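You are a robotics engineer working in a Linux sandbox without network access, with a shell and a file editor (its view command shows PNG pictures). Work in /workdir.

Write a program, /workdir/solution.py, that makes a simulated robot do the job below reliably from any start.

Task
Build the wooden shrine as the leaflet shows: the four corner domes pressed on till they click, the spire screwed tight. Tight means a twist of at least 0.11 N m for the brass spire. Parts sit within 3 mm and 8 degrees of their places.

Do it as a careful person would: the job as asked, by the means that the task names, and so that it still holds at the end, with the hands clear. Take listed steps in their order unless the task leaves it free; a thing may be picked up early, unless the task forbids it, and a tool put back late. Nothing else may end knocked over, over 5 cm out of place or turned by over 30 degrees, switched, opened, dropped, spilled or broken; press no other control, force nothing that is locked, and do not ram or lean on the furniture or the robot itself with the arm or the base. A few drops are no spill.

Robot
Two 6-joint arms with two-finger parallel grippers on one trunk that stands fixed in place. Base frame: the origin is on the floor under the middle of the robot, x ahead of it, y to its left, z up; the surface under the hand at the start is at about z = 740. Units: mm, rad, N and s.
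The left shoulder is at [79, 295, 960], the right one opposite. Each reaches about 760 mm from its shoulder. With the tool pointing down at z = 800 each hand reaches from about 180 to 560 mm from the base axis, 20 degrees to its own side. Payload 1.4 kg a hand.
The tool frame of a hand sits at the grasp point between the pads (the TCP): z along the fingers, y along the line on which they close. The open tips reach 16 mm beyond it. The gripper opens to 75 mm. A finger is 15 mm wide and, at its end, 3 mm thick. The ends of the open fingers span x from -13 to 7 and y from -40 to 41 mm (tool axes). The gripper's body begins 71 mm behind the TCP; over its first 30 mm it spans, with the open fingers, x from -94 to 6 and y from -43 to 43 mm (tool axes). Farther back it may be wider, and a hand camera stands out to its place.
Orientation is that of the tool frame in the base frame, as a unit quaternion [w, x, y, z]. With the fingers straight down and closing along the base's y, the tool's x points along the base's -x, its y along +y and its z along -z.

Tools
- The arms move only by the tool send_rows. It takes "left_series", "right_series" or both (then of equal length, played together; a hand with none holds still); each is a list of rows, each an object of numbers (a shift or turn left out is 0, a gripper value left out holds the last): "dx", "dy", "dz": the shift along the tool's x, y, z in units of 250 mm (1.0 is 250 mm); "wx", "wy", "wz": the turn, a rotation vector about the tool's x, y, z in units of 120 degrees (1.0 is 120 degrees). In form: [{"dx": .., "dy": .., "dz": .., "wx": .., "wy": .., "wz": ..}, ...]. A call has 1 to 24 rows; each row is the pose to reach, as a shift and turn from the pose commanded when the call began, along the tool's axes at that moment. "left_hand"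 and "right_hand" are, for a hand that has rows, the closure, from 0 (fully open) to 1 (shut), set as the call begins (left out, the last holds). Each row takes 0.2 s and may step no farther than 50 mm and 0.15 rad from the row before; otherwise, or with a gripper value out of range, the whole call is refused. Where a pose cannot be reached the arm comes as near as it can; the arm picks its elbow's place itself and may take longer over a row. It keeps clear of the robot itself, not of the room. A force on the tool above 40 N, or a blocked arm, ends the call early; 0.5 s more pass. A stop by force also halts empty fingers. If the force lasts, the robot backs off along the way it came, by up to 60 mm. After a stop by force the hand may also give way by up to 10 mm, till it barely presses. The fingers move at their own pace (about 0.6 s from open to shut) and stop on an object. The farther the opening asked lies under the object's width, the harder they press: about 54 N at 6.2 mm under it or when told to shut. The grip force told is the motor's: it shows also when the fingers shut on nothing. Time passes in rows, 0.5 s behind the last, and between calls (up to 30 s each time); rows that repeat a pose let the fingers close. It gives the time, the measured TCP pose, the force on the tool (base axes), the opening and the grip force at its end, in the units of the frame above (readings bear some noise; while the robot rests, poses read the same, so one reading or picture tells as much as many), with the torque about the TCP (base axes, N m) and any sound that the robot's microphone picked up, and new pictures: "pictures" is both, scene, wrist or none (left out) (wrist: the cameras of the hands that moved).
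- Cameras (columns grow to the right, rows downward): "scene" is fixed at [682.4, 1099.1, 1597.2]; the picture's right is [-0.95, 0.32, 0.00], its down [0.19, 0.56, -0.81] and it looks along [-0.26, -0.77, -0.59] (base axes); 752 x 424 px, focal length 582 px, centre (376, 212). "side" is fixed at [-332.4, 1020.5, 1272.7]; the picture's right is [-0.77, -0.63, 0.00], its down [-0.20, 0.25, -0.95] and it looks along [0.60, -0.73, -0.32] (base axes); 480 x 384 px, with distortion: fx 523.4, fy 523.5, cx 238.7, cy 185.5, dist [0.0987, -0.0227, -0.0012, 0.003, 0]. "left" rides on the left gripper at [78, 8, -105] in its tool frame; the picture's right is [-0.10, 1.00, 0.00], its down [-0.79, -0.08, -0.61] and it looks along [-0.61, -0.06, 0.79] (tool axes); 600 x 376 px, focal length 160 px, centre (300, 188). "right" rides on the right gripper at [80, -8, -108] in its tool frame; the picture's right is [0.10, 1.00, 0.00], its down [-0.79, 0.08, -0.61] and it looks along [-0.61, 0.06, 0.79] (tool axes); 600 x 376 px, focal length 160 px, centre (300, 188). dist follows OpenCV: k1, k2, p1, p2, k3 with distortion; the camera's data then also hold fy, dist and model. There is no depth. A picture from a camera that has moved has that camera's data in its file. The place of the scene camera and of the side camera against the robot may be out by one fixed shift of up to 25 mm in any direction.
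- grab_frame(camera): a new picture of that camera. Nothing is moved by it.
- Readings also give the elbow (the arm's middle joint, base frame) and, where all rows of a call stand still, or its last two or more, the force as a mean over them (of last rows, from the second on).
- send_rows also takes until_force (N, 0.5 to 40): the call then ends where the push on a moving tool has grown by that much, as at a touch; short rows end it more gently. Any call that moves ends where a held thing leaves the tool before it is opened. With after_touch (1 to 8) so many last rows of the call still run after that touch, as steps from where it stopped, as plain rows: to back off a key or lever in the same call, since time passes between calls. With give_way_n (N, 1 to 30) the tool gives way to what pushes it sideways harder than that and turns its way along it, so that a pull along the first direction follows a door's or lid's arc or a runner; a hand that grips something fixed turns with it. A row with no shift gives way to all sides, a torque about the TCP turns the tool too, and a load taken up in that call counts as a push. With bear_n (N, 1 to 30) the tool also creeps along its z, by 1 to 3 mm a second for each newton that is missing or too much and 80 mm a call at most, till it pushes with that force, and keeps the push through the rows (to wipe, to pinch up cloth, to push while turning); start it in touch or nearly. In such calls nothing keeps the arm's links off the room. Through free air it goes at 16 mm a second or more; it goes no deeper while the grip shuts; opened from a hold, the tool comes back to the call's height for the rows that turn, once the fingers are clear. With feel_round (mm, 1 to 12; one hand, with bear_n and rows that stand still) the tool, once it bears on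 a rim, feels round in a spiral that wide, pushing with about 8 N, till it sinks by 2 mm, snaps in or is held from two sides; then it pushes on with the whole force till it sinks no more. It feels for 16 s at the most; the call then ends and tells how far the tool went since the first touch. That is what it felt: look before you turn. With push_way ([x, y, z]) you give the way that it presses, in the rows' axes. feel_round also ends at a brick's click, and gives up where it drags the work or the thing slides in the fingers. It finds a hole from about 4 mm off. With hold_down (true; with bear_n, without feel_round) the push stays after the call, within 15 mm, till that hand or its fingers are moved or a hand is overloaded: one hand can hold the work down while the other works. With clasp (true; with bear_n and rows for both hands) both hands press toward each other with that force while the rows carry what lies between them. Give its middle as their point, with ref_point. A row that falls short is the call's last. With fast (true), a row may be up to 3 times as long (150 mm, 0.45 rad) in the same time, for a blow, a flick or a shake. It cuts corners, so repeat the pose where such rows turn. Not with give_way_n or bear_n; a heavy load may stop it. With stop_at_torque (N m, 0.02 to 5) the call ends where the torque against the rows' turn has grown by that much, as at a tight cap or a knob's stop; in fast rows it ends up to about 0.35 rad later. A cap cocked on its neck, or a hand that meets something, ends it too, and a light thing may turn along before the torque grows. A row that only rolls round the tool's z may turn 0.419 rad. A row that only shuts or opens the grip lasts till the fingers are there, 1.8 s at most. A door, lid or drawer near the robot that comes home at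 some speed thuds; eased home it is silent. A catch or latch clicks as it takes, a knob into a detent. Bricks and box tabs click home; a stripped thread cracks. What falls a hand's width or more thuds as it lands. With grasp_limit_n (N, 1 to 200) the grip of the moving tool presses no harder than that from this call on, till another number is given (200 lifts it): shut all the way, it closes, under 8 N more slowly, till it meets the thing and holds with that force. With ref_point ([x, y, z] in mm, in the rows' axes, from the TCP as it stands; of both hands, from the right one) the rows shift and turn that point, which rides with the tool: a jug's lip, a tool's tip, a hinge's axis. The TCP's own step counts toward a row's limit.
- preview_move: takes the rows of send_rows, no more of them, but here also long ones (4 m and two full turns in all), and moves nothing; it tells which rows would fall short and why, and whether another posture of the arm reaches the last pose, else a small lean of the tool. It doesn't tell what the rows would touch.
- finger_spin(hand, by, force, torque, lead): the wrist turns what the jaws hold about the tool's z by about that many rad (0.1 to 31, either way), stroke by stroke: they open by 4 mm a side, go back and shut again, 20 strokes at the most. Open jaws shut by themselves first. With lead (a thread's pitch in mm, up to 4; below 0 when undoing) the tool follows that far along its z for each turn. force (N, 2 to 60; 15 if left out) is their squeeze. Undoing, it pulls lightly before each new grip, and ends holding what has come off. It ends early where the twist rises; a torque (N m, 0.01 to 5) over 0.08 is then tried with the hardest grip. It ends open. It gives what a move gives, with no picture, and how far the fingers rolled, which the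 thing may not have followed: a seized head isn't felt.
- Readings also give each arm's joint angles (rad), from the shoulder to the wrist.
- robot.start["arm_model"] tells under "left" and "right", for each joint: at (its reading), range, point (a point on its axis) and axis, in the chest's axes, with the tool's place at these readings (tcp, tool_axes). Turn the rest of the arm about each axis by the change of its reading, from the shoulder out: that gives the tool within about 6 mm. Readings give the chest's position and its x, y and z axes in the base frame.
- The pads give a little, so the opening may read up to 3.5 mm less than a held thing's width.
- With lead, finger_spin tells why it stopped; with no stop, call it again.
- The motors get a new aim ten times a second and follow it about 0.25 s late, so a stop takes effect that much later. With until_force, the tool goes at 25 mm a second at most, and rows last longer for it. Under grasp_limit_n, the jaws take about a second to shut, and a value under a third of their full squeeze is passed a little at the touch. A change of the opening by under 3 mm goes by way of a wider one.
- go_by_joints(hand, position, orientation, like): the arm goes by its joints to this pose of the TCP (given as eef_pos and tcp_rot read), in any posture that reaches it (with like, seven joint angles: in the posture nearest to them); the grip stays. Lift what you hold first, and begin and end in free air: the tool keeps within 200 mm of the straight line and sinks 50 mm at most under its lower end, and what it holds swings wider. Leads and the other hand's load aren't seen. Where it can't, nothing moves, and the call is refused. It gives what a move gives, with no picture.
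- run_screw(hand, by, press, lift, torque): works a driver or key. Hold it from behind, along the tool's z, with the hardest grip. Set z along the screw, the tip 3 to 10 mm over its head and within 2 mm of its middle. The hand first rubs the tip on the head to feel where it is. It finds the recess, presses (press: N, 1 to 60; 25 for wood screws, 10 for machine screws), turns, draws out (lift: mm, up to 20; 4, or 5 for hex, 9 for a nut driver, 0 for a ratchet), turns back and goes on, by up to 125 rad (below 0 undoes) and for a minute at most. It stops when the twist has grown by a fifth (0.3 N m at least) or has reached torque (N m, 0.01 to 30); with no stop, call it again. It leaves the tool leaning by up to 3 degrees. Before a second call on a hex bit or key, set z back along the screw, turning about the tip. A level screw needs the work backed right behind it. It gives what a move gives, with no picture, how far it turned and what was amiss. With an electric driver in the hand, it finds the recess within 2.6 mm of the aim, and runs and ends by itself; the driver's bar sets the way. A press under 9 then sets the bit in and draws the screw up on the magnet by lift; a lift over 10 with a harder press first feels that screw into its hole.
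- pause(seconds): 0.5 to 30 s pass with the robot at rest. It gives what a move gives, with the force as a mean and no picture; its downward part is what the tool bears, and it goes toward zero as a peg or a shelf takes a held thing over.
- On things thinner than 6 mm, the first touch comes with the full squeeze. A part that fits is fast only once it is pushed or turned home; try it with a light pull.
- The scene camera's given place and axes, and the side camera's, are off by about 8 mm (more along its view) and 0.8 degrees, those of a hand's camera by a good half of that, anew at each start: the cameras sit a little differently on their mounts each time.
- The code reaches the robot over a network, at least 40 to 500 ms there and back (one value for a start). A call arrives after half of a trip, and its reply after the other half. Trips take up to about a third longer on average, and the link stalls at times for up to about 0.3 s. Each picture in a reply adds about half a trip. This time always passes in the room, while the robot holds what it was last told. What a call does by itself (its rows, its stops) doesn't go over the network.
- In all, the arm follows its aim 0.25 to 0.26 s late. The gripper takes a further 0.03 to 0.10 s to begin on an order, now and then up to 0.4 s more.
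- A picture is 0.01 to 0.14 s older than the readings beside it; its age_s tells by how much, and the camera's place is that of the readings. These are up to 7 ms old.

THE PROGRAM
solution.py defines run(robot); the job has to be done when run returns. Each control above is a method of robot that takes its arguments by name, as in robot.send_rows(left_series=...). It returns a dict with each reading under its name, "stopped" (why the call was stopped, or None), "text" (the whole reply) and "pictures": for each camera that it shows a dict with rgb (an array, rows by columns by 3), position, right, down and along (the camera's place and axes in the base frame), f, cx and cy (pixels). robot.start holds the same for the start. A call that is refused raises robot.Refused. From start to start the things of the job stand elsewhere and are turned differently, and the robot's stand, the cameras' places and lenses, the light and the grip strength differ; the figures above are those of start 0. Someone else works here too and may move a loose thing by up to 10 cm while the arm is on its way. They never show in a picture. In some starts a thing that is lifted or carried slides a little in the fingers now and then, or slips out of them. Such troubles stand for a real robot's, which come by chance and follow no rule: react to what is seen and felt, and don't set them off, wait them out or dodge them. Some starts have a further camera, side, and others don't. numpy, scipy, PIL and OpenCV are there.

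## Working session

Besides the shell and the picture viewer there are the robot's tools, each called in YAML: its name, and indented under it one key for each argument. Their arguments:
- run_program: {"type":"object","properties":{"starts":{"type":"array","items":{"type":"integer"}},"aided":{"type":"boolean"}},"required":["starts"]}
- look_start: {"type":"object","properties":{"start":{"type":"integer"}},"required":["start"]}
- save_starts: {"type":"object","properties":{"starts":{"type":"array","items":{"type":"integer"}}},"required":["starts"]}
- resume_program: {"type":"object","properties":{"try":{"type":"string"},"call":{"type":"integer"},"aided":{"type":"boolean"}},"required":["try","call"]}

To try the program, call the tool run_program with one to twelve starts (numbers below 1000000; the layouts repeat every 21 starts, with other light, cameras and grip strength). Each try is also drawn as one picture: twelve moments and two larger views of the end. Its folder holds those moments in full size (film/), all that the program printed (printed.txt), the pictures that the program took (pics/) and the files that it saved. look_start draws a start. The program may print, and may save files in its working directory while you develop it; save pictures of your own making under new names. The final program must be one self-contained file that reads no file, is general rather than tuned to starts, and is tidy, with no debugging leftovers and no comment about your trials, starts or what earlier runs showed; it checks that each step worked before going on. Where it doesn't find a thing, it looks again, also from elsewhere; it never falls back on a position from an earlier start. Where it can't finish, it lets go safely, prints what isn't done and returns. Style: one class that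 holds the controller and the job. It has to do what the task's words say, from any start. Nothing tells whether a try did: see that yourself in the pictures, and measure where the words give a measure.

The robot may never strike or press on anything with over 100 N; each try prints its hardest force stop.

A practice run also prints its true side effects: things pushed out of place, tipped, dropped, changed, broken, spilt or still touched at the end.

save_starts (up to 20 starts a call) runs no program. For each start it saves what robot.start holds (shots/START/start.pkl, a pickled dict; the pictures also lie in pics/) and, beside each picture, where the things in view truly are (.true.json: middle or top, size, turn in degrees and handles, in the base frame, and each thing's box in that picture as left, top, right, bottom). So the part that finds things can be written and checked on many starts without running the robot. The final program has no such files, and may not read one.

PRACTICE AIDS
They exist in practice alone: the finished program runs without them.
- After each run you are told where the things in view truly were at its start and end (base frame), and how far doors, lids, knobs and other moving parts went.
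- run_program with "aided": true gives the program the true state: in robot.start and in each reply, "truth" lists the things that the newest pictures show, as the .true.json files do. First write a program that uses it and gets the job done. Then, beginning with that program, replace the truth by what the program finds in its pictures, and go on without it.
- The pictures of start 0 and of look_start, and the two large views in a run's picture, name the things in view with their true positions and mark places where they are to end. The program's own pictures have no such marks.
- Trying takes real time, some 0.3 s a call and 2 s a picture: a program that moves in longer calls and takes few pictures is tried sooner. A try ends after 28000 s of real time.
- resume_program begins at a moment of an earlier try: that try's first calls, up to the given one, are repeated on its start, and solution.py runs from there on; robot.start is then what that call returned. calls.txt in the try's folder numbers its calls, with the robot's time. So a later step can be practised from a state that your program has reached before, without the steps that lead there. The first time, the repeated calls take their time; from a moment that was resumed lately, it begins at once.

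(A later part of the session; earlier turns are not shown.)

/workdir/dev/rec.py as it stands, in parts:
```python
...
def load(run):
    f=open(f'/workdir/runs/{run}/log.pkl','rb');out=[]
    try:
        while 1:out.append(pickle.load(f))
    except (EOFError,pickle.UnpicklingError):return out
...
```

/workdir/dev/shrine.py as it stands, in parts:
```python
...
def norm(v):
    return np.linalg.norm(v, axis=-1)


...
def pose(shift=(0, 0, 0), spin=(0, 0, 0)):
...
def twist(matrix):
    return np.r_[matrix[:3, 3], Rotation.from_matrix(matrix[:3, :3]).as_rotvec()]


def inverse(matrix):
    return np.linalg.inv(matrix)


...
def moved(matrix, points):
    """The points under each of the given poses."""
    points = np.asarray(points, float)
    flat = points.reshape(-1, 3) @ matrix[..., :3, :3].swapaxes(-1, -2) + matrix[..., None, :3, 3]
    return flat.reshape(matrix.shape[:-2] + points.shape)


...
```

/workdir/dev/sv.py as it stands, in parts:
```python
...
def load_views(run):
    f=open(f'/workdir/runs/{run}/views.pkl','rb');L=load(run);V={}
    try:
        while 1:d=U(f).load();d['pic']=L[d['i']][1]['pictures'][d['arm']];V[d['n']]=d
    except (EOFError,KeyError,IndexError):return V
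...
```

View /workdir/v/b.png

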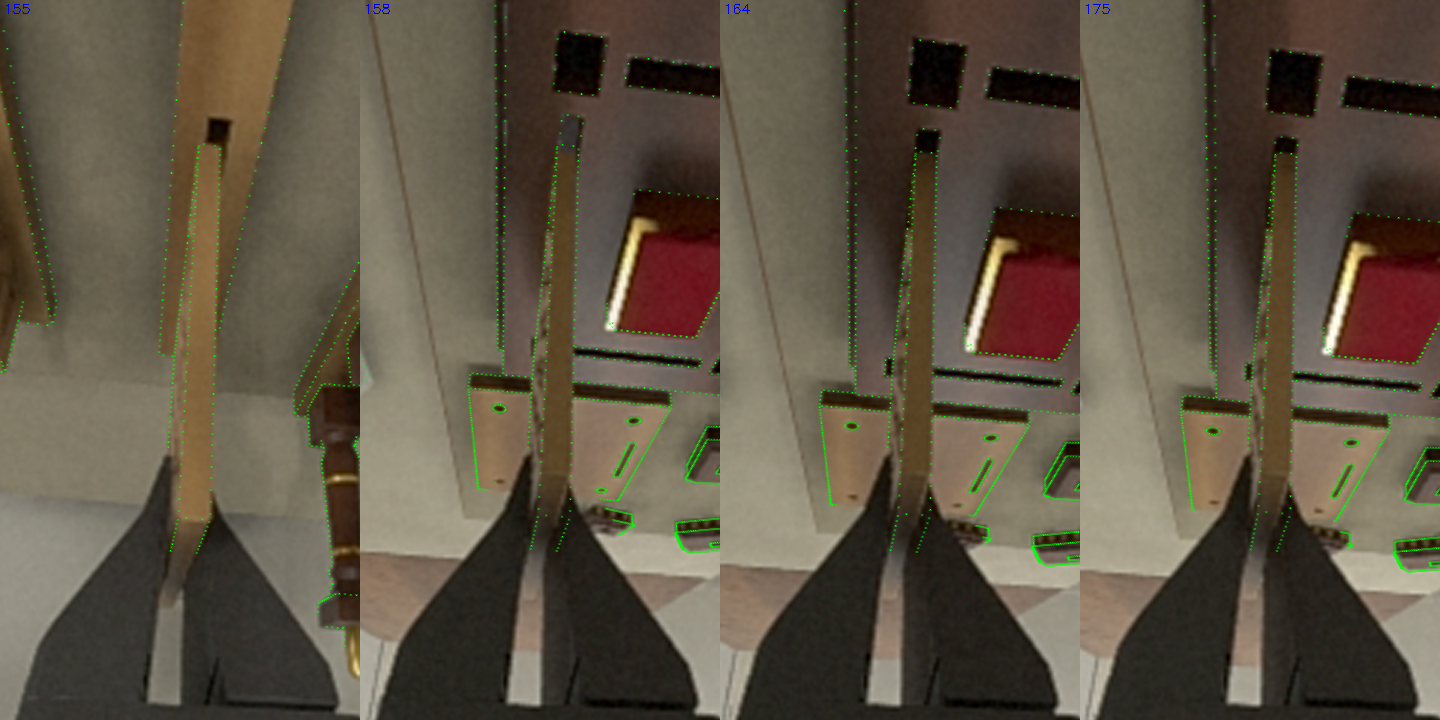

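```bash
cd /workdir/dev; cat > sl.py <<'E'
"""sl.py NNN: errors of the estimate of held parts against the truth, in the plinth's frame"""
from sv import *
NAMES={0:'seat',1:'screen',2:'railing',3:'railing',4:'lamp',5:'lamp',6:'pillar',7:'pillar',8:'pillar',9:'pillar',10:'roof',15:'large',16:'middle',17:'small tow',19:'crest'}
for run in sorted(glob.glob(f'/workdir/runs/{sys.argv[1]}_*')):
    run=run.split('/')[-1]
    if len(sys.argv)>2 and run.split('start')[1] not in sys.argv[2:]:continue
    V=load_views(run);L=load(run);pl=None;seq=[];prev=None
    for n,d in V.items():
        r=L[d['i']][1];T=r['truth'];pl=next((t for t in T if 'plinth' in t['name']),pl)
        if r[d['arm']+'_gripper_force']<3 or r[d['arm']+'_opening']<1:prev=None;continue
        k=min((k for k in range(20) if 138+6*k in d['bodies']),key=lambda k:norm(moved(d['bodies'][138+6*k][1],d['bodies'][138+6*k][0].points)-moved(d['tool'],PAD)).min())
        body,M=d['bodies'][138+6*k];rel=inverse(d['bodies'][120][1])@M;e=moved(rel,body.middle);h=inverse(d['tool'])@M
        if prev is None:seq.append([n,STEPS[k][0].name[:6],False]);prev=h
        ch=twist(pose(-PAD)@h@inverse(prev)@pose(PAD));prev=h
        if norm(ch[:3])>2 or norm(ch[3:])>4*DEG:seq[-1].append(f'<{norm(ch[:3]):.0f}mm {norm(ch[3:])/DEG:.0f}deg>');seq[-1][2]=True
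        P=pose(np.array(pl['centre'])-17*Z,Z*(pl['yaw']+90)*DEG)
        ts=[(moved(inverse(P),t['centre']),t) for t in T if NAMES.get(k,'--') in t['name']]
        if ts:
            t=min(ts,key=lambda t:norm(t[0]-e));dt=t[1]['tilt']-np.arccos(rel[2,2]*.99999)/DEG
            if len(seq[-1])<9:seq[-1].append('%.0f,%.0f,%.0f/%.0f'%(*(t[0]-e),dt if abs(dt)<45 else 0))
            seq[-1][2]|=norm(t[0]-e)>3.5 and norm(e[:2])<110
    print(run,len(seq))
    for s in seq:
        if s[2]:print('  ',*s[:2],*s[3:])
E
python3 sl.py 026
```

```text
026_start22 2
   155 back s 1,1,-0/0 -0,2,-6/3 0,3,-7/3 -0,2,-6/2 -0,2,-7/2 -1,3,-6/2 <8mm 9deg>
026_start24 28
   360 roof 3,-1,-1/-0 <4mm 0deg> 0,1,-0/-0 0,-0,-1/-0 -1,-1,-1/0
   381 dome <140mm 15deg> 0,-0,-1/-0
   408 dome <140mm 180deg> -1,-0,0/-0
   431 dome <141mm 45deg> -0,1,0/1
   457 dome <141mm 31deg> 1,-0,0/1
   500 large  4,1,6/-12 <100mm 180deg> -1,-0,-1/-0 <13mm 1deg> -1,-0,-1/-0 <12mm 0deg> <62mm 1deg>
   550 middle 3,2,-2/-0 0,0,-2/1 <86mm 0deg> -1,0,-1/-0 <11mm 0deg> -1,0,-1/-0 <42mm 1deg>
   576 small  4,1,-2/-1 1,0,-2/-1 <88mm 0deg> -1,0,-1/-0 <11mm 0deg> -1,0,-1/-0 <24mm 1deg>
   624 spire <74mm 105deg> -1,0,-1/-0
026_start25 20
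   246 lamp -5,-1,2/-1 -1,-3,1/0 -1,-3,2/1 -1,-4,2/-1 -1,-4,2/-2 -2,-4,3/2
   489 dome <140mm 150deg> 1,-0,0/1
   516 dome <140mm 105deg> 0,-0,-1/-0
   537 dome <140mm 180deg> 1,-1,0/-0
   558 dome <5mm 15deg>
   582 dome <8mm 15deg> <2mm 1deg>
   656 dome <5mm 1deg>
026_start26 4
   187 railin 3,-3,-2/-7 -5,-2,-3/6 -4,-2,-2/7 -4,-1,-2/6 -4,-2,-3/-0 -4,-2,-4/-0
026_start27 29
   389 dome <139mm 135deg> -0,1,-1/-0
   433 dome <140mm 60deg> 0,1,-1/-0
   470 dome <140mm 45deg> 0,1,0/-0
   494 dome <140mm 60deg> 0,0,0/-0
   533 large  1,-1,6/-13 <102mm 180deg> 1,1,-1/-0 <15mm 0deg> 0,0,-1/-0 <12mm 0deg> <60mm 1deg>
   601 middle 2,2,-2/-1 1,1,-2/1 <88mm 1deg> 0,0,-1/-0 <13mm 1deg> 0,-0,-1/-0 <42mm 0deg>
   641 small  3,0,-4/0 1,0,-3/0 <87mm 0deg> -0,0,-1/-0 <13mm 0deg> 0,0,-1/-0 <20mm 0deg>
   670 spire <75mm 15deg> -1,0,-1/-0
026_start31 29
   348 lamp -3,1,9/-4 2,-0,9/4 2,-1,9/4 2,-0,9/3 2,-0,10/4
   515 dome <140mm 135deg> 1,0,0/-0
   551 dome <148mm 135deg> 0,0,0/-0 <149mm 135deg>
   624 dome <140mm 135deg> 1,-1,0/1
   649 dome <140mm 30deg> -0,1,0/1
   668 dome <140mm 121deg> 0,0,0/-0
   721 large  1,2,-2/0 -0,-0,-1/0 <85mm 1deg> 0,1,-1/-0 <12mm 1deg> 0,1,-1/-0 <61mm 0deg>
   752 middle 1,4,-2/-1 2,1,-2/1 <86mm 0deg> 0,1,-1/-0 <13mm 0deg> 0,1,-1/-0 <40mm 0deg>
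   790 small  1,2,-2/-0 0,-1,-2/-0 0,-1,-2/-0 <73mm 0deg> 0,1,-1/-0 <21mm 0deg>
   817 spire <74mm 75deg> 0,-0,-1/-0
026_start32 25
   409 dome <138mm 75deg> -1,0,-0/1
   432 dome <138mm 15deg> 1,0,-1/-0
   468 dome <140mm 60deg> -1,0,0/1
   508 dome <139mm 17deg> -0,-1,-1/-0
   562 large  -4,-11,-1/1 <98mm 180deg> -0,5,-0/-1 <11mm 1deg> 0,5,-0/-1 <12mm 0deg> <63mm 1deg>
   594 middle 1,-9,2/-2 <94mm 180deg> 0,5,-0/-1 <8mm 1deg> 0,5,-0/-1 <12mm 0deg> <40mm 1deg>
   623 small  4,-8,4/-8 -2,7,2/7 <88mm 180deg> -1,5,-0/-1 <13mm 0deg> -1,5,-0/-1 <19mm 1deg>
   676 spire <75mm 60deg> -0,1,-0/-0
   895 crest -1,3,-1/-0 -0,-1,-5/1 0,-0,-5/2 0,1,-5/-0 0,1,-4/-0 0,1,-4/2
026_start33 24
   388 dome <140mm 90deg> 0,0,0/-0
   409 dome <139mm 60deg> -1,0,0/-0
   431 dome <140mm 60deg> 0,-0,-1/-0
   473 dome <139mm 60deg> 0,-1,0/1
   509 large  1,1,3/-1 <96mm 1deg> 0,1,-1/-0 <8mm 1deg> 0,1,-1/-0 <14mm 0deg> <21mm 2deg>
   538 middle -1,1,0/-6 -0,1,3/5 <89mm 0deg> -0,0,-1/-0 <15mm 0deg> -0,0,-1/-0 <21mm 0deg>
   572 small  0,1,1/-13 1,1,4/10 -0,0,5/13 <75mm 180deg> 0,1,-1/-0 <20mm 1deg>
   596 roof 1,0,-1/-0 <73mm 179deg> 1,-3,-2/3 <88mm 180deg> 1,0,-1/-0 <9mm 1deg> <27mm 0deg>
   624 spire <75mm 15deg> 0,1,-1/-0
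   842 crest 0,0,-1/-1 1,-3,-1/0 0,-4,-1/0 0,-3,-0/1 1,-3,-1/0
026_start35 27
   668 dome <141mm 75deg> 1,-1,0/-0
   692 dome <140mm 45deg> 1,-1,0/-0
   719 dome <140mm 0deg> 3,-0,0/1
   744 dome <141mm 0deg> 1,1,1/-0
   793 large  3,1,9/-17 -1,-2,10/16 <86mm 0deg> -1,-1,-1/-0 <12mm 1deg> -1,-1,-1/-0 <30mm 1deg>
   829 middle 1,1,-3/0 -4,-1,-2/0 -4,-0,-2/1 <86mm 179deg> -2,0,-2/-1 <16mm 3deg> <64mm 180deg> <86mm 180deg> <11mm 1deg> <3mm 1deg> <18mm 1deg>
   882 small  2,-1,-2/-0 <5mm 17deg> -0,-0,3/-16 <85mm 1deg> -0,-1,-1/-0 <9mm 1deg> <14mm 1deg>
   908 spire <72mm 60deg> -18,-2,0/-1
026_start36 8
026_start40 21
   420 dome <140mm 30deg> 0,0,-1/-0
   538 dome <139mm 90deg> 2,0,0/1
026_start41 18
   360 back s -0,1,4/0
   410 dome <140mm 90deg> -0,0,-1/-0
   497 dome <140mm 74deg> 0,0,-1/-0
```

```bash
cd /workdir/dev; wc -l src/*.py; cat src/a_geometry.py src/b_parts.py
```

```text
  267 src/a_geometry.py
  130 src/b_parts.py
  194 src/c_vision.py
  434 src/d_core.py
  211 src/e_find.py
  139 src/f_plan.py
  254 src/g_handle.py
  203 src/h_job.py
 1832 total
"""Builds the wooden shrine with two soft arms and their hand cameras.

The outlines of the known parts are fitted to each picture. One Kalman filter keeps the poses of
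the parts together with the errors of the arms, so every look also calibrates the robot. A planner
picks the hand, the grasp and any stops on the way for each part, and every step is checked.
Units are mm, rad and N. A part's origin is the middle of its foot, and its x points to the back.
"""
from contextlib import suppress
from itertools import combinations, product
from types import SimpleNamespace

import cv2
import numpy as np
from scipy.sparse.csgraph import dijkstra
from scipy.spatial.transform import Rotation

X, Y, Z = np.eye(3)
DEG = np.pi / 180


def record(**fields):
    """A bundle of named values that equals only itself."""
    return SimpleNamespace(identity=object(), **fields)


# Rigid motions. Most of these also work on stacks.

def norm(v):
    return np.linalg.norm(v, axis=-1)


def unit(v):
    return v / np.maximum(norm(v), 1e-9)[..., None]


def ramp(value, zero, one):
    return np.clip((value - zero) / (one - zero), 0, 1)


def pose(shift=(0, 0, 0), spin=(0, 0, 0)):
    shift, spin = np.broadcast_arrays(np.asarray(shift, float), np.asarray(spin, float))
    matrix = np.zeros(shift.shape[:-1] + (4, 4))
    turn = Rotation.from_rotvec(spin.reshape(-1, 3).copy()).as_matrix()
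    matrix[..., :3, :3] = turn.reshape(shift.shape + (3,))
    matrix[..., :3, 3] = shift
    matrix[..., 3, 3] = 1
    return matrix


def about(axis, angle):
    return pose(spin=np.multiply.outer(angle, axis))


def twist(matrix):
    return np.r_[matrix[:3, 3], Rotation.from_matrix(matrix[:3, :3]).as_rotvec()]


def inverse(matrix):
    return np.linalg.inv(matrix)


def between(start, end, shift, spin):
    """Poses on the straight way after one pose up to another, so many mm and rad apart at most."""
    way = twist(inverse(start) @ end)
    count = int(max(norm(way[:3]) / shift, norm(way[3:]) / spin)) + 1
    shares = np.arange(1, count + 1)[:, None] / count
    return start @ pose(way[:3] * shares, way[3:] * shares)


def moved(matrix, points):
    """The points under each of the given poses."""
    points = np.asarray(points, float)
    flat = points.reshape(-1, 3) @ matrix[..., :3, :3].swapaxes(-1, -2) + matrix[..., None, :3, 3]
    return flat.reshape(matrix.shape[:-2] + points.shape)


def adjoint(matrix):
    """Carries a small motion (shift, spin) from a frame into that frame's parent."""
    result = np.zeros((6, 6))
    result[:3, :3] = result[3:, 3:] = matrix[:3, :3]
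    result[:3, 3:] = np.cross(matrix[:3, 3], matrix[:3, :3].T).T
    return result


DOWN = about(Y, np.pi)


# Shapes: unions of convex slabs, each spanned between two rings of points.

GROUND, DARK, LIGHT, BRASS, RED, PAPER, HOLE, GRIPPER = range(8)


def rect(z, half_x, half_y, x=0, y=0):
    return np.array([[x + a * half_x, y + b * half_y, z] for a, b in ((1, 1), (-1, 1), (-1, -1), (1, -1))], float)


def circle(z, radius, x=0, y=0):
    angle = np.arange(16) * np.pi / 8
    return np.c_[np.cos(angle), np.sin(angle), 0 * angle] * radius * 1.006 + [x, y, z]


def loft(material, *rings):
    return [(material, a, b) for a, b in zip(rings, rings[1:])]


def box(material, bottom, top, *outline):
    return loft(material, rect(bottom, *outline), rect(top, *outline))


def lathe(material, *profile):
    return loft(material, *[circle(z, radius) for z, radius in profile])


def tapered(*profile):
    return loft(BRASS, *[rect(z, half, half) for z, half in profile])


def corners(slabs):
    return np.array([np.r_[a, b] for _, a, b in slabs])


def side_normals(a, b):
    normals = unit(np.cross(np.roll(b, -1, 0) - a, b - np.roll(a, -1, 0)))
    middle = (a + b).mean(0) / 2
    up = unit(np.cross(a[1] - a[0], a[2] - a[1]))
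    return normals * np.sign(((a - middle) * normals).sum(1))[:, None], up * np.sign(up @ (middle - a[0]))


def solid(slabs):
    """A shape that rays can be cast at."""
    planes = []
    for _, a, b in slabs:
        sides, up = side_normals(a, b)
        faces = np.r_[np.c_[sides, (sides * a).sum(1)], [np.r_[-up, -up @ a[0]], np.r_[up, up @ b[0]]]]
        planes.append(np.resize(faces, (18, 4)))
    hulls = [np.r_[a, b] for _, a, b in slabs]
    points = np.concatenate(hulls)
    middle = (points.min(0) + points.max(0)) / 2
    return record(planes=np.array(planes), hulls=hulls, materials=np.array([slab[0] for slab in slabs]),
                  centres=np.array([hull.mean(0) for hull in hulls]), points=points,
                  radii=np.array([norm(hull - hull.mean(0)).max() for hull in hulls]),
                  middle=middle, radius=norm(points - middle).max())


def shape(slabs, holes=(), spacing=2.5):
    """A solid with samples along all edges that can show as its outline or as the rim of a hole."""
    samples = []

    def edge(start, end, first, second, material):
        length = norm(end - start)
        count = max(1, round(length / spacing))
        if length > 0.8:
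            for share in (np.arange(count) + 0.5) / count:
                samples.append([*(start + (end - start) * share), *((end - start) / count), *first, *second, material])

    for material, a, b in slabs:
        sides, up = side_normals(a, b)
        for i in range(len(a)):
            edge(a[i - 1], a[i], sides[i - 1], -up, material)
            edge(b[i - 1], b[i], sides[i - 1], up, material)
            edge(a[i], b[i], sides[i], sides[i - 1], material)
    for ring in holes:
        for start, end in zip(ring, np.roll(ring, -1, 0)):
            edge(start, end, Z, unit(np.cross(end - start, Z)), HOLE)
    samples = np.array(samples)
    result = solid(slabs)
    result.edges = record(point=samples[:, :3], run=samples[:, 3:6], first=samples[:, 6:9],
                          second=samples[:, 9:12], material=samples[:, 12].astype(int))
    return result


def cast(bodies, origin, rays):
    """Distance along unit rays to the nearest of some (solid, pose) pairs, and the material met."""
    distance, material = np.full(len(rays), np.inf), np.full(len(rays), GROUND)
    for body, place in bodies:
        start, ways = (origin - place[:3, 3]) @ place[:3, :3], rays @ place[:3, :3]
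        offsets = body.centres - start
        ray, slab = np.nonzero((offsets ** 2).sum(1) - (ways @ offsets.T) ** 2 < body.radii ** 2)
        if len(ray):
            slope = np.einsum('nmi,ni->nm', body.planes[slab, :, :3], ways[ray])
            slope[np.abs(slope) < 1e-9] = 1e-9
            crossing = (body.planes[..., 3] - body.planes[..., :3] @ start)[slab] / slope
            enter = np.where(slope < 0, crossing, -np.inf).max(1)
            leave = np.where(slope > 0, crossing, np.inf).min(1)
            hits = np.nonzero((enter > 0) & (enter < np.minimum(leave, distance[ray])))[0]
            hits = hits[np.argsort(-enter[hits])]
            distance[ray[hits]], material[ray[hits]] = enter[hits], body.materials[slab[hits]]
    return distance, material


def gaps(movers, blocks, limit):
    """For each set of moving blocks, its least distance to the fixed ones (by separating axes)."""
    result = np.full(len(movers), float(limit))
    low, high = movers.min(2)[:, :, None], movers.max(2)[:, :, None]
    near = ((low < blocks.max(1) + limit) & (high > blocks.min(1) - limit)).all(-1)
    case, mover, block = np.nonzero(near)
    first, second = np.triu_indices(12, 1)
    for start in range(0, len(case), 1000):
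        chunk = slice(start, start + 1000)
        a, b = movers[case[chunk], mover[chunk]], blocks[block[chunk]]
        runs = np.concatenate([c[:, [1, 3, 4, 5, 6, 7]] - c[:, [0, 0, 0, 1, 2, 3]] for c in (a, b)], 1)
        axes = unit(np.cross(runs[:, first], runs[:, second]) + 1e-6).swapaxes(1, 2)
        a, b = a @ axes, b @ axes
        np.minimum.at(result, case[chunk], np.maximum(a.min(1) - b.max(1), b.min(1) - a.max(1)).max(1))
    return result


# The arm as built. Poses are taken from its shoulder, angles in the order of its six joints.

LINKS = np.array([[0, 0, 0], [20, 0, 0], [0, 0, 264], [245, 0, 60], [0, 0, -74], [0, 0, 0]], float)
AXES = np.array([Z, Y, Y, Y, X, Z])
FLANGE = pose((-44, 0, -166.3)) @ DOWN
LIMITS = np.array([[-2.0, -1.0, -1.17, -3.106, -1.535, -2.059], [2.0, 2.059, 1.483, -0.035, 1.535, 2.059]])
LINK_WEIGHTS = np.array([0, 14.4, 9.6, 4.6, 3.9, 6.9])
LINK_MIDDLES = np.array([[0, 0, 0], [0, 0, 132], [122, 0, 30], [50, 0, -59], [0, 0, 0], [-10, 0, -65]], float)
PAD, EYE = np.array([1.0, 0, 10]), np.array([79, 0, -106])
FOREARM = corners(box(GRIPPER, 25, 95, 125, 38, 155))
WRIST = corners(box(GRIPPER, -105, 30, 62, 36, 28))
RAIL = box(GRIPPER, -88, -58, 51, 46, -44)
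PALM = (box(GRIPPER, -101, -70, 50, 43, -44) + box(GRIPPER, -200, -101, 33, 33, -44)
        + box(GRIPPER, -128, -108, 42, 8, 30) + box(GRIPPER, -132, -98, 17, 22, 85))


def fingers(opening):
    def ring(z, back, thickness, side):
        return rect(z, (7 - back) / 2, thickness / 2, (7 + back) / 2, side * (opening + thickness) / 2)

    return [slab for side in (1, -1) for slab in loft(
        GRIPPER, ring(16, -3, 3, side), ring(-31, -51, 17.5, side))
        + loft(GRIPPER, ring(-31, -90, 17.5, side), ring(-70, -92, 33, side))]


FINGERTIPS = rect(16, 5, 3, 2)


def link_frames(angles):
    frames = [np.eye(4)]
    for i in range(6):
        frames.append(frames[-1] @ pose(LINKS[i], np.multiply.outer(angles[..., i], AXES[i])))
    return frames[1:] + [frames[-1] @ FLANGE]


def joint_angles(tool):
    """Inverse kinematics. A pose out of reach gives an elbow angle beyond its limit."""
    wrist = tool @ inverse(FLANGE)
    swing = np.arctan2(wrist[..., 1, 3], wrist[..., 0, 3])
    wrist = about(Z, -swing) @ wrist
    pitch = np.arctan2(wrist[..., 0, 2], wrist[..., 2, 2])
    out = wrist[..., 0, 3] - LINKS[1, 0] - LINKS[4, 2] * np.sin(pitch)
    up = wrist[..., 2, 3] - LINKS[4, 2] * np.cos(pitch)
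    upper, fore = norm(LINKS[2:4])
    bend = np.arccos(np.clip((out ** 2 + up ** 2 - upper ** 2 - fore ** 2) / (2 * upper * fore), -1, 0.989))
    shoulder = np.arctan2(out, up) - np.arctan2(fore * np.sin(bend), upper + fore * np.cos(bend))
    elbow = bend - np.arctan2(LINKS[3, 0], LINKS[3, 2])
    return np.stack([swing, shoulder, elbow, pitch - shoulder - elbow, np.arcsin(np.clip(-wrist[..., 1, 2], -1, 1)),
                     np.arctan2(wrist[..., 1, 0], wrist[..., 1, 1])], -1)


def joint_room(angles):
    return np.minimum((angles - LIMITS[0]) * [1, 1, 0.6, 1, 1, 1], LIMITS[1] - angles).min(-1)


def gravity_torques(angles):
    frames = link_frames(angles)[:6]
    middles = np.array([moved(frame, middle) for frame, middle in zip(frames, LINK_MIDDLES)])
    return np.array([frame[:3, :3] @ AXES[i] @ np.cross(Z, LINK_WEIGHTS[i:] @ (middles[i:] - frame[:3, 3]))
                     for i, frame in enumerate(frames)]) / 1000


# The kit.

TABLE = 740
BOARD_HALF, BOARD_HEIGHT = np.array([160, 400]), 9
TABLE_REACH = np.array([[-220, -605], [420, 590]])
ROOM = corners(box(GROUND, -60, 0, 450, 900, 230, 280) + box(GROUND, -60, 900, 900, 50, 0, -660))
UNSEEN_ROOM = corners(box(GROUND, 0, 2000, 900, 50, 0, -610) + box(GROUND, 0, 1030, 100, 900, 760))
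BENCH = corners(box(GROUND, 808, 882, 138, 490) + box(GROUND, 890, 1700, 45, 45))
ROUND = 24


def clearance(bodies, blocks, limit):
    """The room left around an arm in each of some postures. The robot keeps its jaws well off its own bench."""
    return np.minimum(gaps(bodies, blocks, limit), gaps(bodies[:, [2, 7, 9]], BENCH, limit + 28) - 28)


def kind(name, material, body, blocks, symmetry=1, pinches=(), rests=()):
    """A sort of part. A pinch is (point, widths along x and y, cost); a rest is a way that can point down."""
    grasps = []
    for point, widths, cost in pinches:
        for step, lean in product(range(0, ROUND, 1 if symmetry == ROUND else 6), range(-180, 180, 10)):
            width = widths[step % 12 != 6]
            if width:
                hold = pose(point, Z * step * 15 * DEG) @ about(Y, -lean * DEG) @ DOWN @ pose(-PAD)
                spots = moved(inverse(hold), corners(blocks)) - EYE
                unseen = 12 * max((spots[..., 0] / spots[..., 2].clip(1)).max() - 0.05, 0) + 3 * ramp(norm(spots).min(), 85, 50)
                least = step % (ROUND // symmetry)
                family = (*moved(about(Z, (least - step) * 15 * DEG), point).round().astype(int), least, lean)
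                grasps.append((hold, width, cost + min(unseen, 6) * (body.radius < 100), family))
    if grasps and symmetry < ROUND:
        hands = {width: corners(PALM + fingers(width + 4)) for width in {grasp[1] for grasp in grasps}}
        room = gaps(np.array([moved(hold, hands[width]) for hold, width, _, _ in grasps]), corners(blocks), 2)
        grasps = [grasp for grasp, gap in zip(grasps, room) if gap > 1]
    holds, widths, costs, families = zip(*grasps) if grasps else ((), (), (), ())
    poses, feet = [], body.points if rests else corners(blocks)
    for down in (-Z, *rests):
        rest = pose(spin=Rotation.align_vectors([-Z], [down])[0].as_rotvec())
        poses.append(pose(-np.r_[moved(rest, body.middle)[:2], moved(rest, feet)[..., 2].min()]) @ rest)
    return record(name=name, material=material, shape=body, blocks=corners(blocks), symmetry=symmetry, rests=poses,
                  holds=np.array(holds), widths=np.array(widths), costs=np.array(costs, float),
                  families=np.unique(families, axis=0, return_inverse=True)[1].ravel())


def by_family(sort, costs):
    """The least cost in each family of holds, which are the same but for the part's symmetry."""
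    order = np.argsort(sort.families)
    return np.minimum.reduceat(costs[..., order], np.unique(sort.families[order], return_index=True)[1], -1)


def turned_kind(name, profile, pinch_height, rests):
    radius = max(r for _, r in profile)
    blocks = tapered((0, radius), (pinch_height + 6, radius), profile[-1])
    return kind(name, BRASS, shape(lathe(BRASS, *profile), spacing=2), blocks,
                ROUND, [(Z * pinch_height, (2 * radius, 2 * radius), 0)], rests)


def plate_kind(name, half, height, spots):
    slabs = box(LIGHT, 0, height, 3, half)
    return kind(name, LIGHT, shape(slabs), slabs, 2, [((0, y, z), (6, 0), cost) for y, z, cost in spots], [X])


def tier_kind(name, a, b):
    body = shape(box(DARK, 0, 12, a - 1.4, b - 1.4) + box(DARK, 12, 13, a, b)
                 + loft(DARK, rect(13, a, b), rect(20, a - 6.2, b - 8.3)), [rect(20, 6.4, 6.4)], 2)
    pinches = [(Z * 12, (2 * a, 2 * b * (b < 33)), 0)] + [((0, y, 12), (2 * a, 0), 1) for y in (b / 2, -b / 2)]
    return kind(name, DARK, body, box(DARK, 0, 20, a, b), 2, pinches, [Z])


POSTS = [(63, 58), (63, -58), (-31, 58), (-31, -58)]
RACKS = box(LIGHT, 9, 22, 13, 100, -30, -245.5) + box(LIGHT, 9, 22, 13, 112, 45, -245.5) \
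    + box(LIGHT, 9, 25, 16, 96, 125, -295.5)
BOARD_SLABS = RACKS + box(GROUND, 0, BOARD_HEIGHT, *BOARD_HALF)
SHEET = loft(PAPER, rect(0, 1, 210), rect(262, 1, 210, 152))
ROOF_SLABS = box(LIGHT, 0, 12, 67, 78) + box(DARK, 12, 70, 6, 6)

BOARD = kind('board', LIGHT, shape(RACKS, spacing=4), BOARD_SLABS)
LEAFLET = kind('leaflet', PAPER, shape(SHEET, spacing=8), SHEET + box(PAPER, 0, 40, 80, 200, 110))
PLINTH = kind(
    'plinth', DARK,
    shape(box(DARK, 13, 34, 83.8, 81.8) + box(DARK, 9, 13, 88.6, 86.6),
          [rect(34, 6.7, 6.7, *post) for post in POSTS] + [rect(34, 3.3, 45.4, 63), rect(34, 20.5, 25.5, 18)]
          + [ring for y in (58, -58) for ring in (rect(34, 33.4, 3.3, 16, y), circle(34, 9.5, -66, y))], 3.5),
    box(DARK, 0, 13, 89, 87) + box(DARK, 13, 26, 84, 82) + box(DARK, 26, 34, 40, 82, -44) + box(DARK, 26, 34, 22, 82, 62)
    + box(DARK, 26, 34, 22, 28, 18, 53.7) + box(DARK, 26, 34, 22, 28, 18, -53.7),
    1, [((18, y, 35.5), (0, 56), 0) for y in (53.7, -53.7)] + [((61.5, 0, 35.5), (45, 0), 0)])
ROOF = kind(
    'roof', LIGHT,
    shape(ROOF_SLABS + lathe(BRASS, (70, 2.5), (84, 2.5)),
          [circle(12, 4.5, x - 16, y) for x, y in POSTS] + [rect(12, 2.75, 29.4, -54)], 3),
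    ROOF_SLABS + box(BRASS, 70, 84, 3, 3), 1, [(Z * 42, (12, 12), 0), (Z * 58, (12, 12), 0.2)])
PILLAR = kind(
    'pillar', DARK,
    shape(box(DARK, 0, 12, 6.3, 6.3) + box(DARK, 12, 35, 11, 11) + box(DARK, 117.3, 127.3, 11, 11)
          + lathe(DARK, (35, 8.5), (41.5, 7.1), (48, 8.9), (101, 6.8), (104, 8.8), (108.6, 6.9), (117.3, 10.2))
          + lathe(BRASS, (127.3, 4), (148, 4))),
    box(DARK, 0, 127, 11, 11) + box(BRASS, 127, 148, 4, 4), 4, [(Z * 124.5, (22, 22), 0)], [X])
SEAT = kind(
    'seat', RED,
    shape(box(BRASS, 0, 18.2, 20, 25) + loft(RED, rect(18.2, 18, 23), rect(23, 18, 23), rect(26, 14, 19))),
    box(RED, 0, 26, 20, 25), 2, [(Z * 18, (40, 50), 0)], [X, Y, Z])
CREST = kind(
    'crest', BRASS,
    shape(loft(BRASS, *[rect(z, 2.5, half) for z, half in ((0, 29), (13, 29), (24, 22), (32, 12), (35, 2))])),
    box(BRASS, 0, 35, 2.5, 29), 1, [(Z * 22, (5, 0), 0), ((0, 13, 19.5), (5, 0), 1), ((0, -13, 19.5), (5, 0), 1)], [X, -X])
SCREEN = plate_kind('back screen', 45, 112, [(y, z, abs(y) / 100) for y in (0, 32, -32) for z in (98, 82)])
RAILING = plate_kind('railing', 33, 48, [(0, 39, 0), (22, 39, 0.5), (-22, 39, 0.5)])
PLATES = SCREEN, RAILING, CREST
LAMP = turned_kind('lamp', [(0, 9), (8.2, 9), (11, 3.9), (17.2, 5.3), (23.6, 3.9), (28.2, 10.4), (36.5, 10.5)],
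                   30, [X - 0.04 * Z, Z])
DOME = turned_kind('dome', [(0, 10.8), (6, 10.8), (10.8, 11.7), (16.5, 10.4), (23, 2.5), (26, 2.9), (30.7, 0.3)],
                   12, [X - 0.08 * Z, X + 0.23 * Z, X + 0.68 * Z])
SPIRE = turned_kind('spire', [(0, 12), (2, 12), (5, 8), (9.8, 12.8), (19, 13), (26, 6.8), (27, 8.5), (31.5, 3.7),
                              (42, 0.5)], 13, [X - 0.06 * Z, X + 0.52 * Z])
TIERS = [tier_kind('large tier', 28.5, 40), tier_kind('middle tier', 23, 32), tier_kind('small tier', 17.5, 24)]

# The leaflet's steps: part, what it goes on, its place there, how deep it goes in, and its slot in the racks.
STEPS = (
    [(SEAT, PLINTH, pose((18, 0, 28)), 6, None), (SCREEN, PLINTH, pose((63, 0, 24)), 10, (45, -300, 12))]
    + [(RAILING, PLINTH, pose((16, y, 24), Z * np.pi / 2), 10, (-30, slot, 12)) for y, slot in ((58, -191), (-58, -299))]
    + [(LAMP, PLINTH, pose((-66, y, 27)), 7, None) for y in (58, -58)]
    + [(PILLAR, PLINTH, pose((x, y, 22)), 12, (125, -217 - 52 * i, 13)) for i, (x, y) in enumerate(POSTS)]
    + [(ROOF, PLINTH, pose((16, 0, 149)), 21, None)]
    + [(DOME, ROOF, pose((x - 16, y, 12)), 9, None) for x, y in POSTS]
    + [(tier, ROOF, pose(Z * z), 70 - z, None) for tier, z in zip(TIERS, (12, 32, 52))]
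    + [(SPIRE, ROOF, pose(Z * 75), 9, None), (CREST, ROOF, pose((-54, 0, 4)), 8, (45, -175, 14))])
STOCKED_RACKS = kind('board', LIGHT, shape(
    RACKS + [(material, *np.split(hull + slot, 2)) for sort, _, _, _, slot in STEPS if slot
             for material, hull in zip(sort.shape.materials, sort.shape.hulls)], spacing=6), BOARD_SLABS)
```

```bash
cd /workdir/dev; cat src/c_vision.py
```

```text
# Pictures. A view holds a picture, its colour maps, the camera's pose and the bodies known to be in it.

def picture_pose(picture):
    axes = np.transpose([picture[key] for key in ('right', 'down', 'along')])
    return pose(picture['position'], Rotation.from_matrix(axes).as_rotvec())


def project(view, spots):
    return spots[..., :2] / np.maximum(spots[..., 2:], 1) * view.focal + view.centre


def sight_lines(view, pixels):
    return unit(np.c_[(pixels - view.centre) / view.focal, np.ones(len(pixels))]) @ view.camera[:3, :3].T


def sample(image, pixels, mode=cv2.INTER_LINEAR):
    return cv2.remap(image, pixels.astype(np.float32), None, mode).astype(np.float32)


def colour_maps(rgb, ground):
    """How much each pixel looks like each material, given the colour of the bare table."""
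    logs = np.log(cv2.GaussianBlur(rgb * (ground.mean() / ground).astype(np.float32), (0, 0), 0.7) + 5)
    red, yellow = logs[..., 0] - logs[..., 1], logs[..., 1] - logs[..., 2]
    hue = np.degrees(np.arctan2(yellow, red))
    coloured = np.maximum(ramp(red, 0.06, 0.18), ramp(yellow, 0.18, 0.4))
    cushion = ramp(red, 0.6, 0.9) * ramp(hue, 15, 5)
    maps = {DARK: coloured * ramp(hue, 56, 40) * (1 - cushion), LIGHT: coloured * ramp(hue, 26, 40) * ramp(hue, 74, 64),
            BRASS: coloured * ramp(hue, 58, 68), RED: cushion, PAPER: ramp(yellow, -0.03, -0.12) * (1 - coloured)}
    return {material: (255 * share).astype(np.uint8) for material, share in maps.items()}


def sharpness(rgb):
    """By how much the picture's strongest edges are steeper than they are after a set blur."""
    grey = rgb.mean(2, dtype=np.float32)
    fine, coarse = (cv2.dilate(np.hypot(*np.gradient(cv2.GaussianBlur(grey, (0, 0), blur))), None) for blur in (0.3, 2))
    return np.median((fine / (coarse + 1e-3))[coarse >= np.percentile(coarse[::3, ::3], 98)])


def outline(view, body, place, skip=None):
    """The edge samples of a body that show in a view, with their outward normals in the picture."""
    edges, relative = body.edges, inverse(view.camera) @ place
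    spots = moved(relative, edges.point)
    pixels, sight = project(view, spots), unit(spots) @ relative[:3, :3]
    first, second = (sight * edges.first).sum(1), (sight * edges.second).sum(1)
    crease = (edges.material == LIGHT) & (first < 0) & (second < 0)
    keep = np.where(edges.material == HOLE, first < -0.2, (first * second < 0) | crease) & (spots[:, 2] > 20)
    keep &= (np.abs(pixels - view.centre) < view.centre - 5).all(1)
    spots, pixels, material, crease = spots[keep], pixels[keep], edges.material[keep], crease[keep]
    hole, depth = material == HOLE, norm(spots)
    normals = np.cross(sight[keep], edges.run[keep])
    normals *= np.sign((normals * (edges.second[keep] + edges.first[keep] * ~hole[:, None])).sum(1))[:, None]
    normals = unit((normals @ relative[:3, :3].T)[:, :2])
    lengths = norm(project(view, spots + edges.run[keep] @ relative[:3, :3].T) - pixels)
    rays = sight_lines(view, np.concatenate([pixels + normals * offset for offset in (0.1, 1.5, -1.5)]))
    own = cast([(body, place)], view.camera[:3, 3], rays)
    other = cast([pair for index, pair in view.bodies.items() if index != skip], view.camera[:3, 3], rays)
    behind = np.where(own[0] < other[0], own[1], other[1]).reshape(3, -1)[1]
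    own, other = own[0].reshape(3, -1) - depth, other[0].reshape(3, -1) - depth
    keep = np.where(hole | crease, own[0] > -2, (own[0] > 1) & (own[1] > 0)) & (other.min(0) > -6) & (other[0] > -1)
    alike, mirrors = (behind == material) | crease, (material == BRASS) & np.isin(behind, (DARK, LIGHT, RED))
    weight = np.minimum(lengths, 3) * np.where(alike, 0.3, 1)
    return record(spot=spots[keep], pixel=pixels[keep], normal=normals[keep], material=material[keep], relative=relative,
                  alike=alike[keep], mirrors=mirrors[keep], weight=weight[keep], crease=crease[keep])


def likeness(view, edges, pixels):
    """For a row of pixels per edge sample, how much they look like that sample's material."""
    result = np.zeros(pixels.shape[:2], np.float32)
    for material in set(edges.material) - {HOLE}:
        result[edges.material == material] = sample(view.maps[material], pixels[edges.material == material]) / 255
    return result


def edge_hits(view, edges, reach):
    """Offsets and strengths of the brightness steps that lie across each edge sample."""
    offsets = np.arange(-np.ceil(reach) - 2.5, np.ceil(reach) + 2.6, 0.5)
    pixels = edges.pixel[:, None] + offsets[:, None] * edges.normal[:, None]
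    along, image = edges.normal[:, None, ::-1] * [0.7, -0.7], view.rgb.astype(np.float32)
    profile = sum(sample(image, pixels + side * along, cv2.INTER_CUBIC) for side in (-1, 0, 1)) / 3
    steps, hole = profile[:, 2:] - profile[:, :-2], (edges.material == HOLE)[:, None]
    steps = np.where(hole, np.maximum(steps.sum(2), 0) / 1.7, norm(steps))
    before, peak, after = steps[:, 3:-5], steps[:, 4:-4], steps[:, 5:-3]
    colour = likeness(view, edges, pixels)
    inside, outside = np.maximum(colour[:, :-10], colour[:, 2:-8]), colour[:, 9:-1]
    fitting = np.where(hole, 1, np.where(edges.alike[:, None], inside, ramp(inside - outside * 0.75, 0, 0.5)))
    fitting = np.maximum(fitting, 0.7 * edges.mirrors[:, None])
    plain = (profile[:, 5:-5].mean(2) * 0.05 + 1.2) * view.sharpness
    strength = np.tanh(peak / plain) ** 2 * fitting * (peak >= before) * (peak > after)
    shift = 0.25 * (before - after) / np.minimum(before - 2 * peak + after, -1e-6)
    return offsets[5:-5] + np.clip(shift, -0.25, 0.25), strength


def fit(views, body, start, spread, skip=None):
    """Moves a body from its expected pose, within a covariance, till its outline meets the pictures' edges.

    The score is the share of the outline that is met, the size its length in pixels; a wider search needs a
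    higher score. A seventh unknown takes up the little by which all edges show too far out or in.
    """
    prior = np.eye(7) / 0.25 ** 2
    prior[:6, :6] = inverse(spread)
    state, reach = np.zeros(7), None
    while True:
        place = start @ pose(state[:3], state[3:6])
        seen = [(view, outline(view, body, place, skip)) for view in views]
        seen = [(view, edges) for view, edges in seen if len(edges.weight) > 3]
        if not seen:
            return record(place=start, score=0, size=0)
        rows = []
        for view, edges in seen:
            push = np.c_[edges.normal, -(edges.normal * edges.spot[:, :2]).sum(1) / edges.spot[:, 2]]
            push = push * view.focal / edges.spot[:, 2:] @ edges.relative[:3, :3]
            rows.append(np.c_[push, np.cross(moved(inverse(edges.relative), edges.spot), push), np.ones(len(push))])
        rows, length = np.concatenate(rows), np.concatenate([edges.weight for _, edges in seen])
        if reach is None:
            reach = searched = np.clip(2.5 * np.sqrt((rows[:, :6] @ spread * rows[:, :6]).sum(1).max()), 2.5, 20)
        offsets, strength = map(np.concatenate, zip(*[edge_hits(view, edges, reach) for view, edges in seen]))
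        step, each = np.r_[np.zeros(6), state[6]], np.arange(len(rows))
        state[6] = 0
        for blur in np.geomspace(reach * 0.8, max(reach * 0.2, 0.8), 6):
            match = strength / (1 + ((offsets - (rows @ step)[:, None]) / blur) ** 2) ** 2
            best = match.argmax(1)
            weighted = rows.T * match[each, best] * length / blur ** 2 * 2
            information = weighted @ rows
            step = np.linalg.solve(information + prior, weighted @ offsets[each, best] - prior @ state)
        state += step
        if reach <= 2.5:
            break
        reach = max(reach / 2.2, 2.5)
    length = length * np.concatenate([1 - 0.9 * edges.crease for _, edges in seen])
    met = (strength * np.exp(-(offsets - (rows @ step)[:, None]) ** 2)).max(1)
    information = information[:6, :6] - np.outer(information[6, :6], information[6, :6]) / (information + prior)[6, 6]
    return record(place=start @ pose(state[:3], state[3:6]), change=state[:6], information=information,
                  score=met @ length / length.sum(), size=length.sum(), surprise=state @ prior @ state,
                  needed=0.4 + 0.25 * ramp(searched, 3, 15))


def sweep(views, body, place, reach, skip=None):
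    """Slides a body over a grid and gives the pose at which its outline best parts its colour from the rest."""
    line = np.linspace(-reach, reach, 21)
    shifts = np.array(list(product(line, line, [0])))
    total, size = np.zeros(len(shifts)), 20
    for view in views:
        edges = outline(view, body, place, skip)
        if len(edges.weight):
            pixels = project(view, edges.spot[:, None] + shifts @ view.camera[:3, :3])
            across = (edges.normal * (1 + 0.06 * reach * view.focal / edges.spot[:, 2:]))[:, None]
            weight = edges.weight * (edges.material != HOLE)
            total += weight @ (likeness(view, edges, pixels - across) - likeness(view, edges, pixels + across))
            size += weight.sum()
    return total.max() / size, pose(shifts[total.argmax()]) @ place


def spread_about(frame, shift, spin):
    """The covariance of a pose that is unsure by so many mm and degrees along the axes of a frame."""
    carry = adjoint(frame) * np.r_[np.broadcast_to(shift, 3), np.broadcast_to(spin, 3) * DEG]
    return carry @ carry.T


def level_spread(body, place, shift, spin):
    """The same about the body's middle, with the room's axes."""
    return spread_about(inverse(place) @ pose(moved(place, body.middle)), shift, spin)


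def open_sight(view, height, skip=None):
    """A mask of the pixels through which a level plane is seen past all known bodies."""
    mask = np.full(view.rgb.shape[:2], 255, np.uint8)
    for index, (body, place) in view.bodies.items():
        relative = inverse(view.camera) @ place
        for hull in body.hulls if index != skip else ():
            spots = moved(relative, hull)
            if spots[:, 2].max() > 20 and moved(place, hull)[:, 2].max() > height:
                ring = cv2.convexHull(np.clip(project(view, spots), -2e4, 2e4).round().astype(np.int32))
                cv2.fillConvexPoly(mask, ring, 0)
    return cv2.erode(mask, np.ones((5, 5), np.uint8))


def stains(views, materials, height, size, area, skip=None):
    """Places on a level plane where most views show a patch of these materials that no known body explains."""
    cell = size / 5
    grid = np.stack(np.meshgrid(*[np.arange(low, high, cell) for low, high in area.T], [height], indexing='ij'), -1)
    colour, weight = 0, 1e-3
    for view in views:
        spots = moved(inverse(view.camera), grid[:, :, 0])
        pixels = project(view, spots)
        share = sample(open_sight(view, height - 12, skip), pixels) / 255 * ramp(norm(spots), 650, 200)
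        colour = colour + share * np.max([sample(view.maps[m], pixels) for m in materials], 0) / 255
        weight = weight + share
    colour = colour / (weight + 0.1)
    response = cv2.GaussianBlur(colour, (0, 0), 1.5) - cv2.GaussianBlur(colour, (0, 0), 6)
    peaks = (response == cv2.dilate(response, np.ones((7, 7), np.uint8))) & (response > 0.12)
    peaks = np.argwhere(peaks[1:-1, 1:-1]) + 1
    return [grid[i, j, 0] for i, j in sorted(peaks, key=lambda peak: -response[tuple(peak)])]
```

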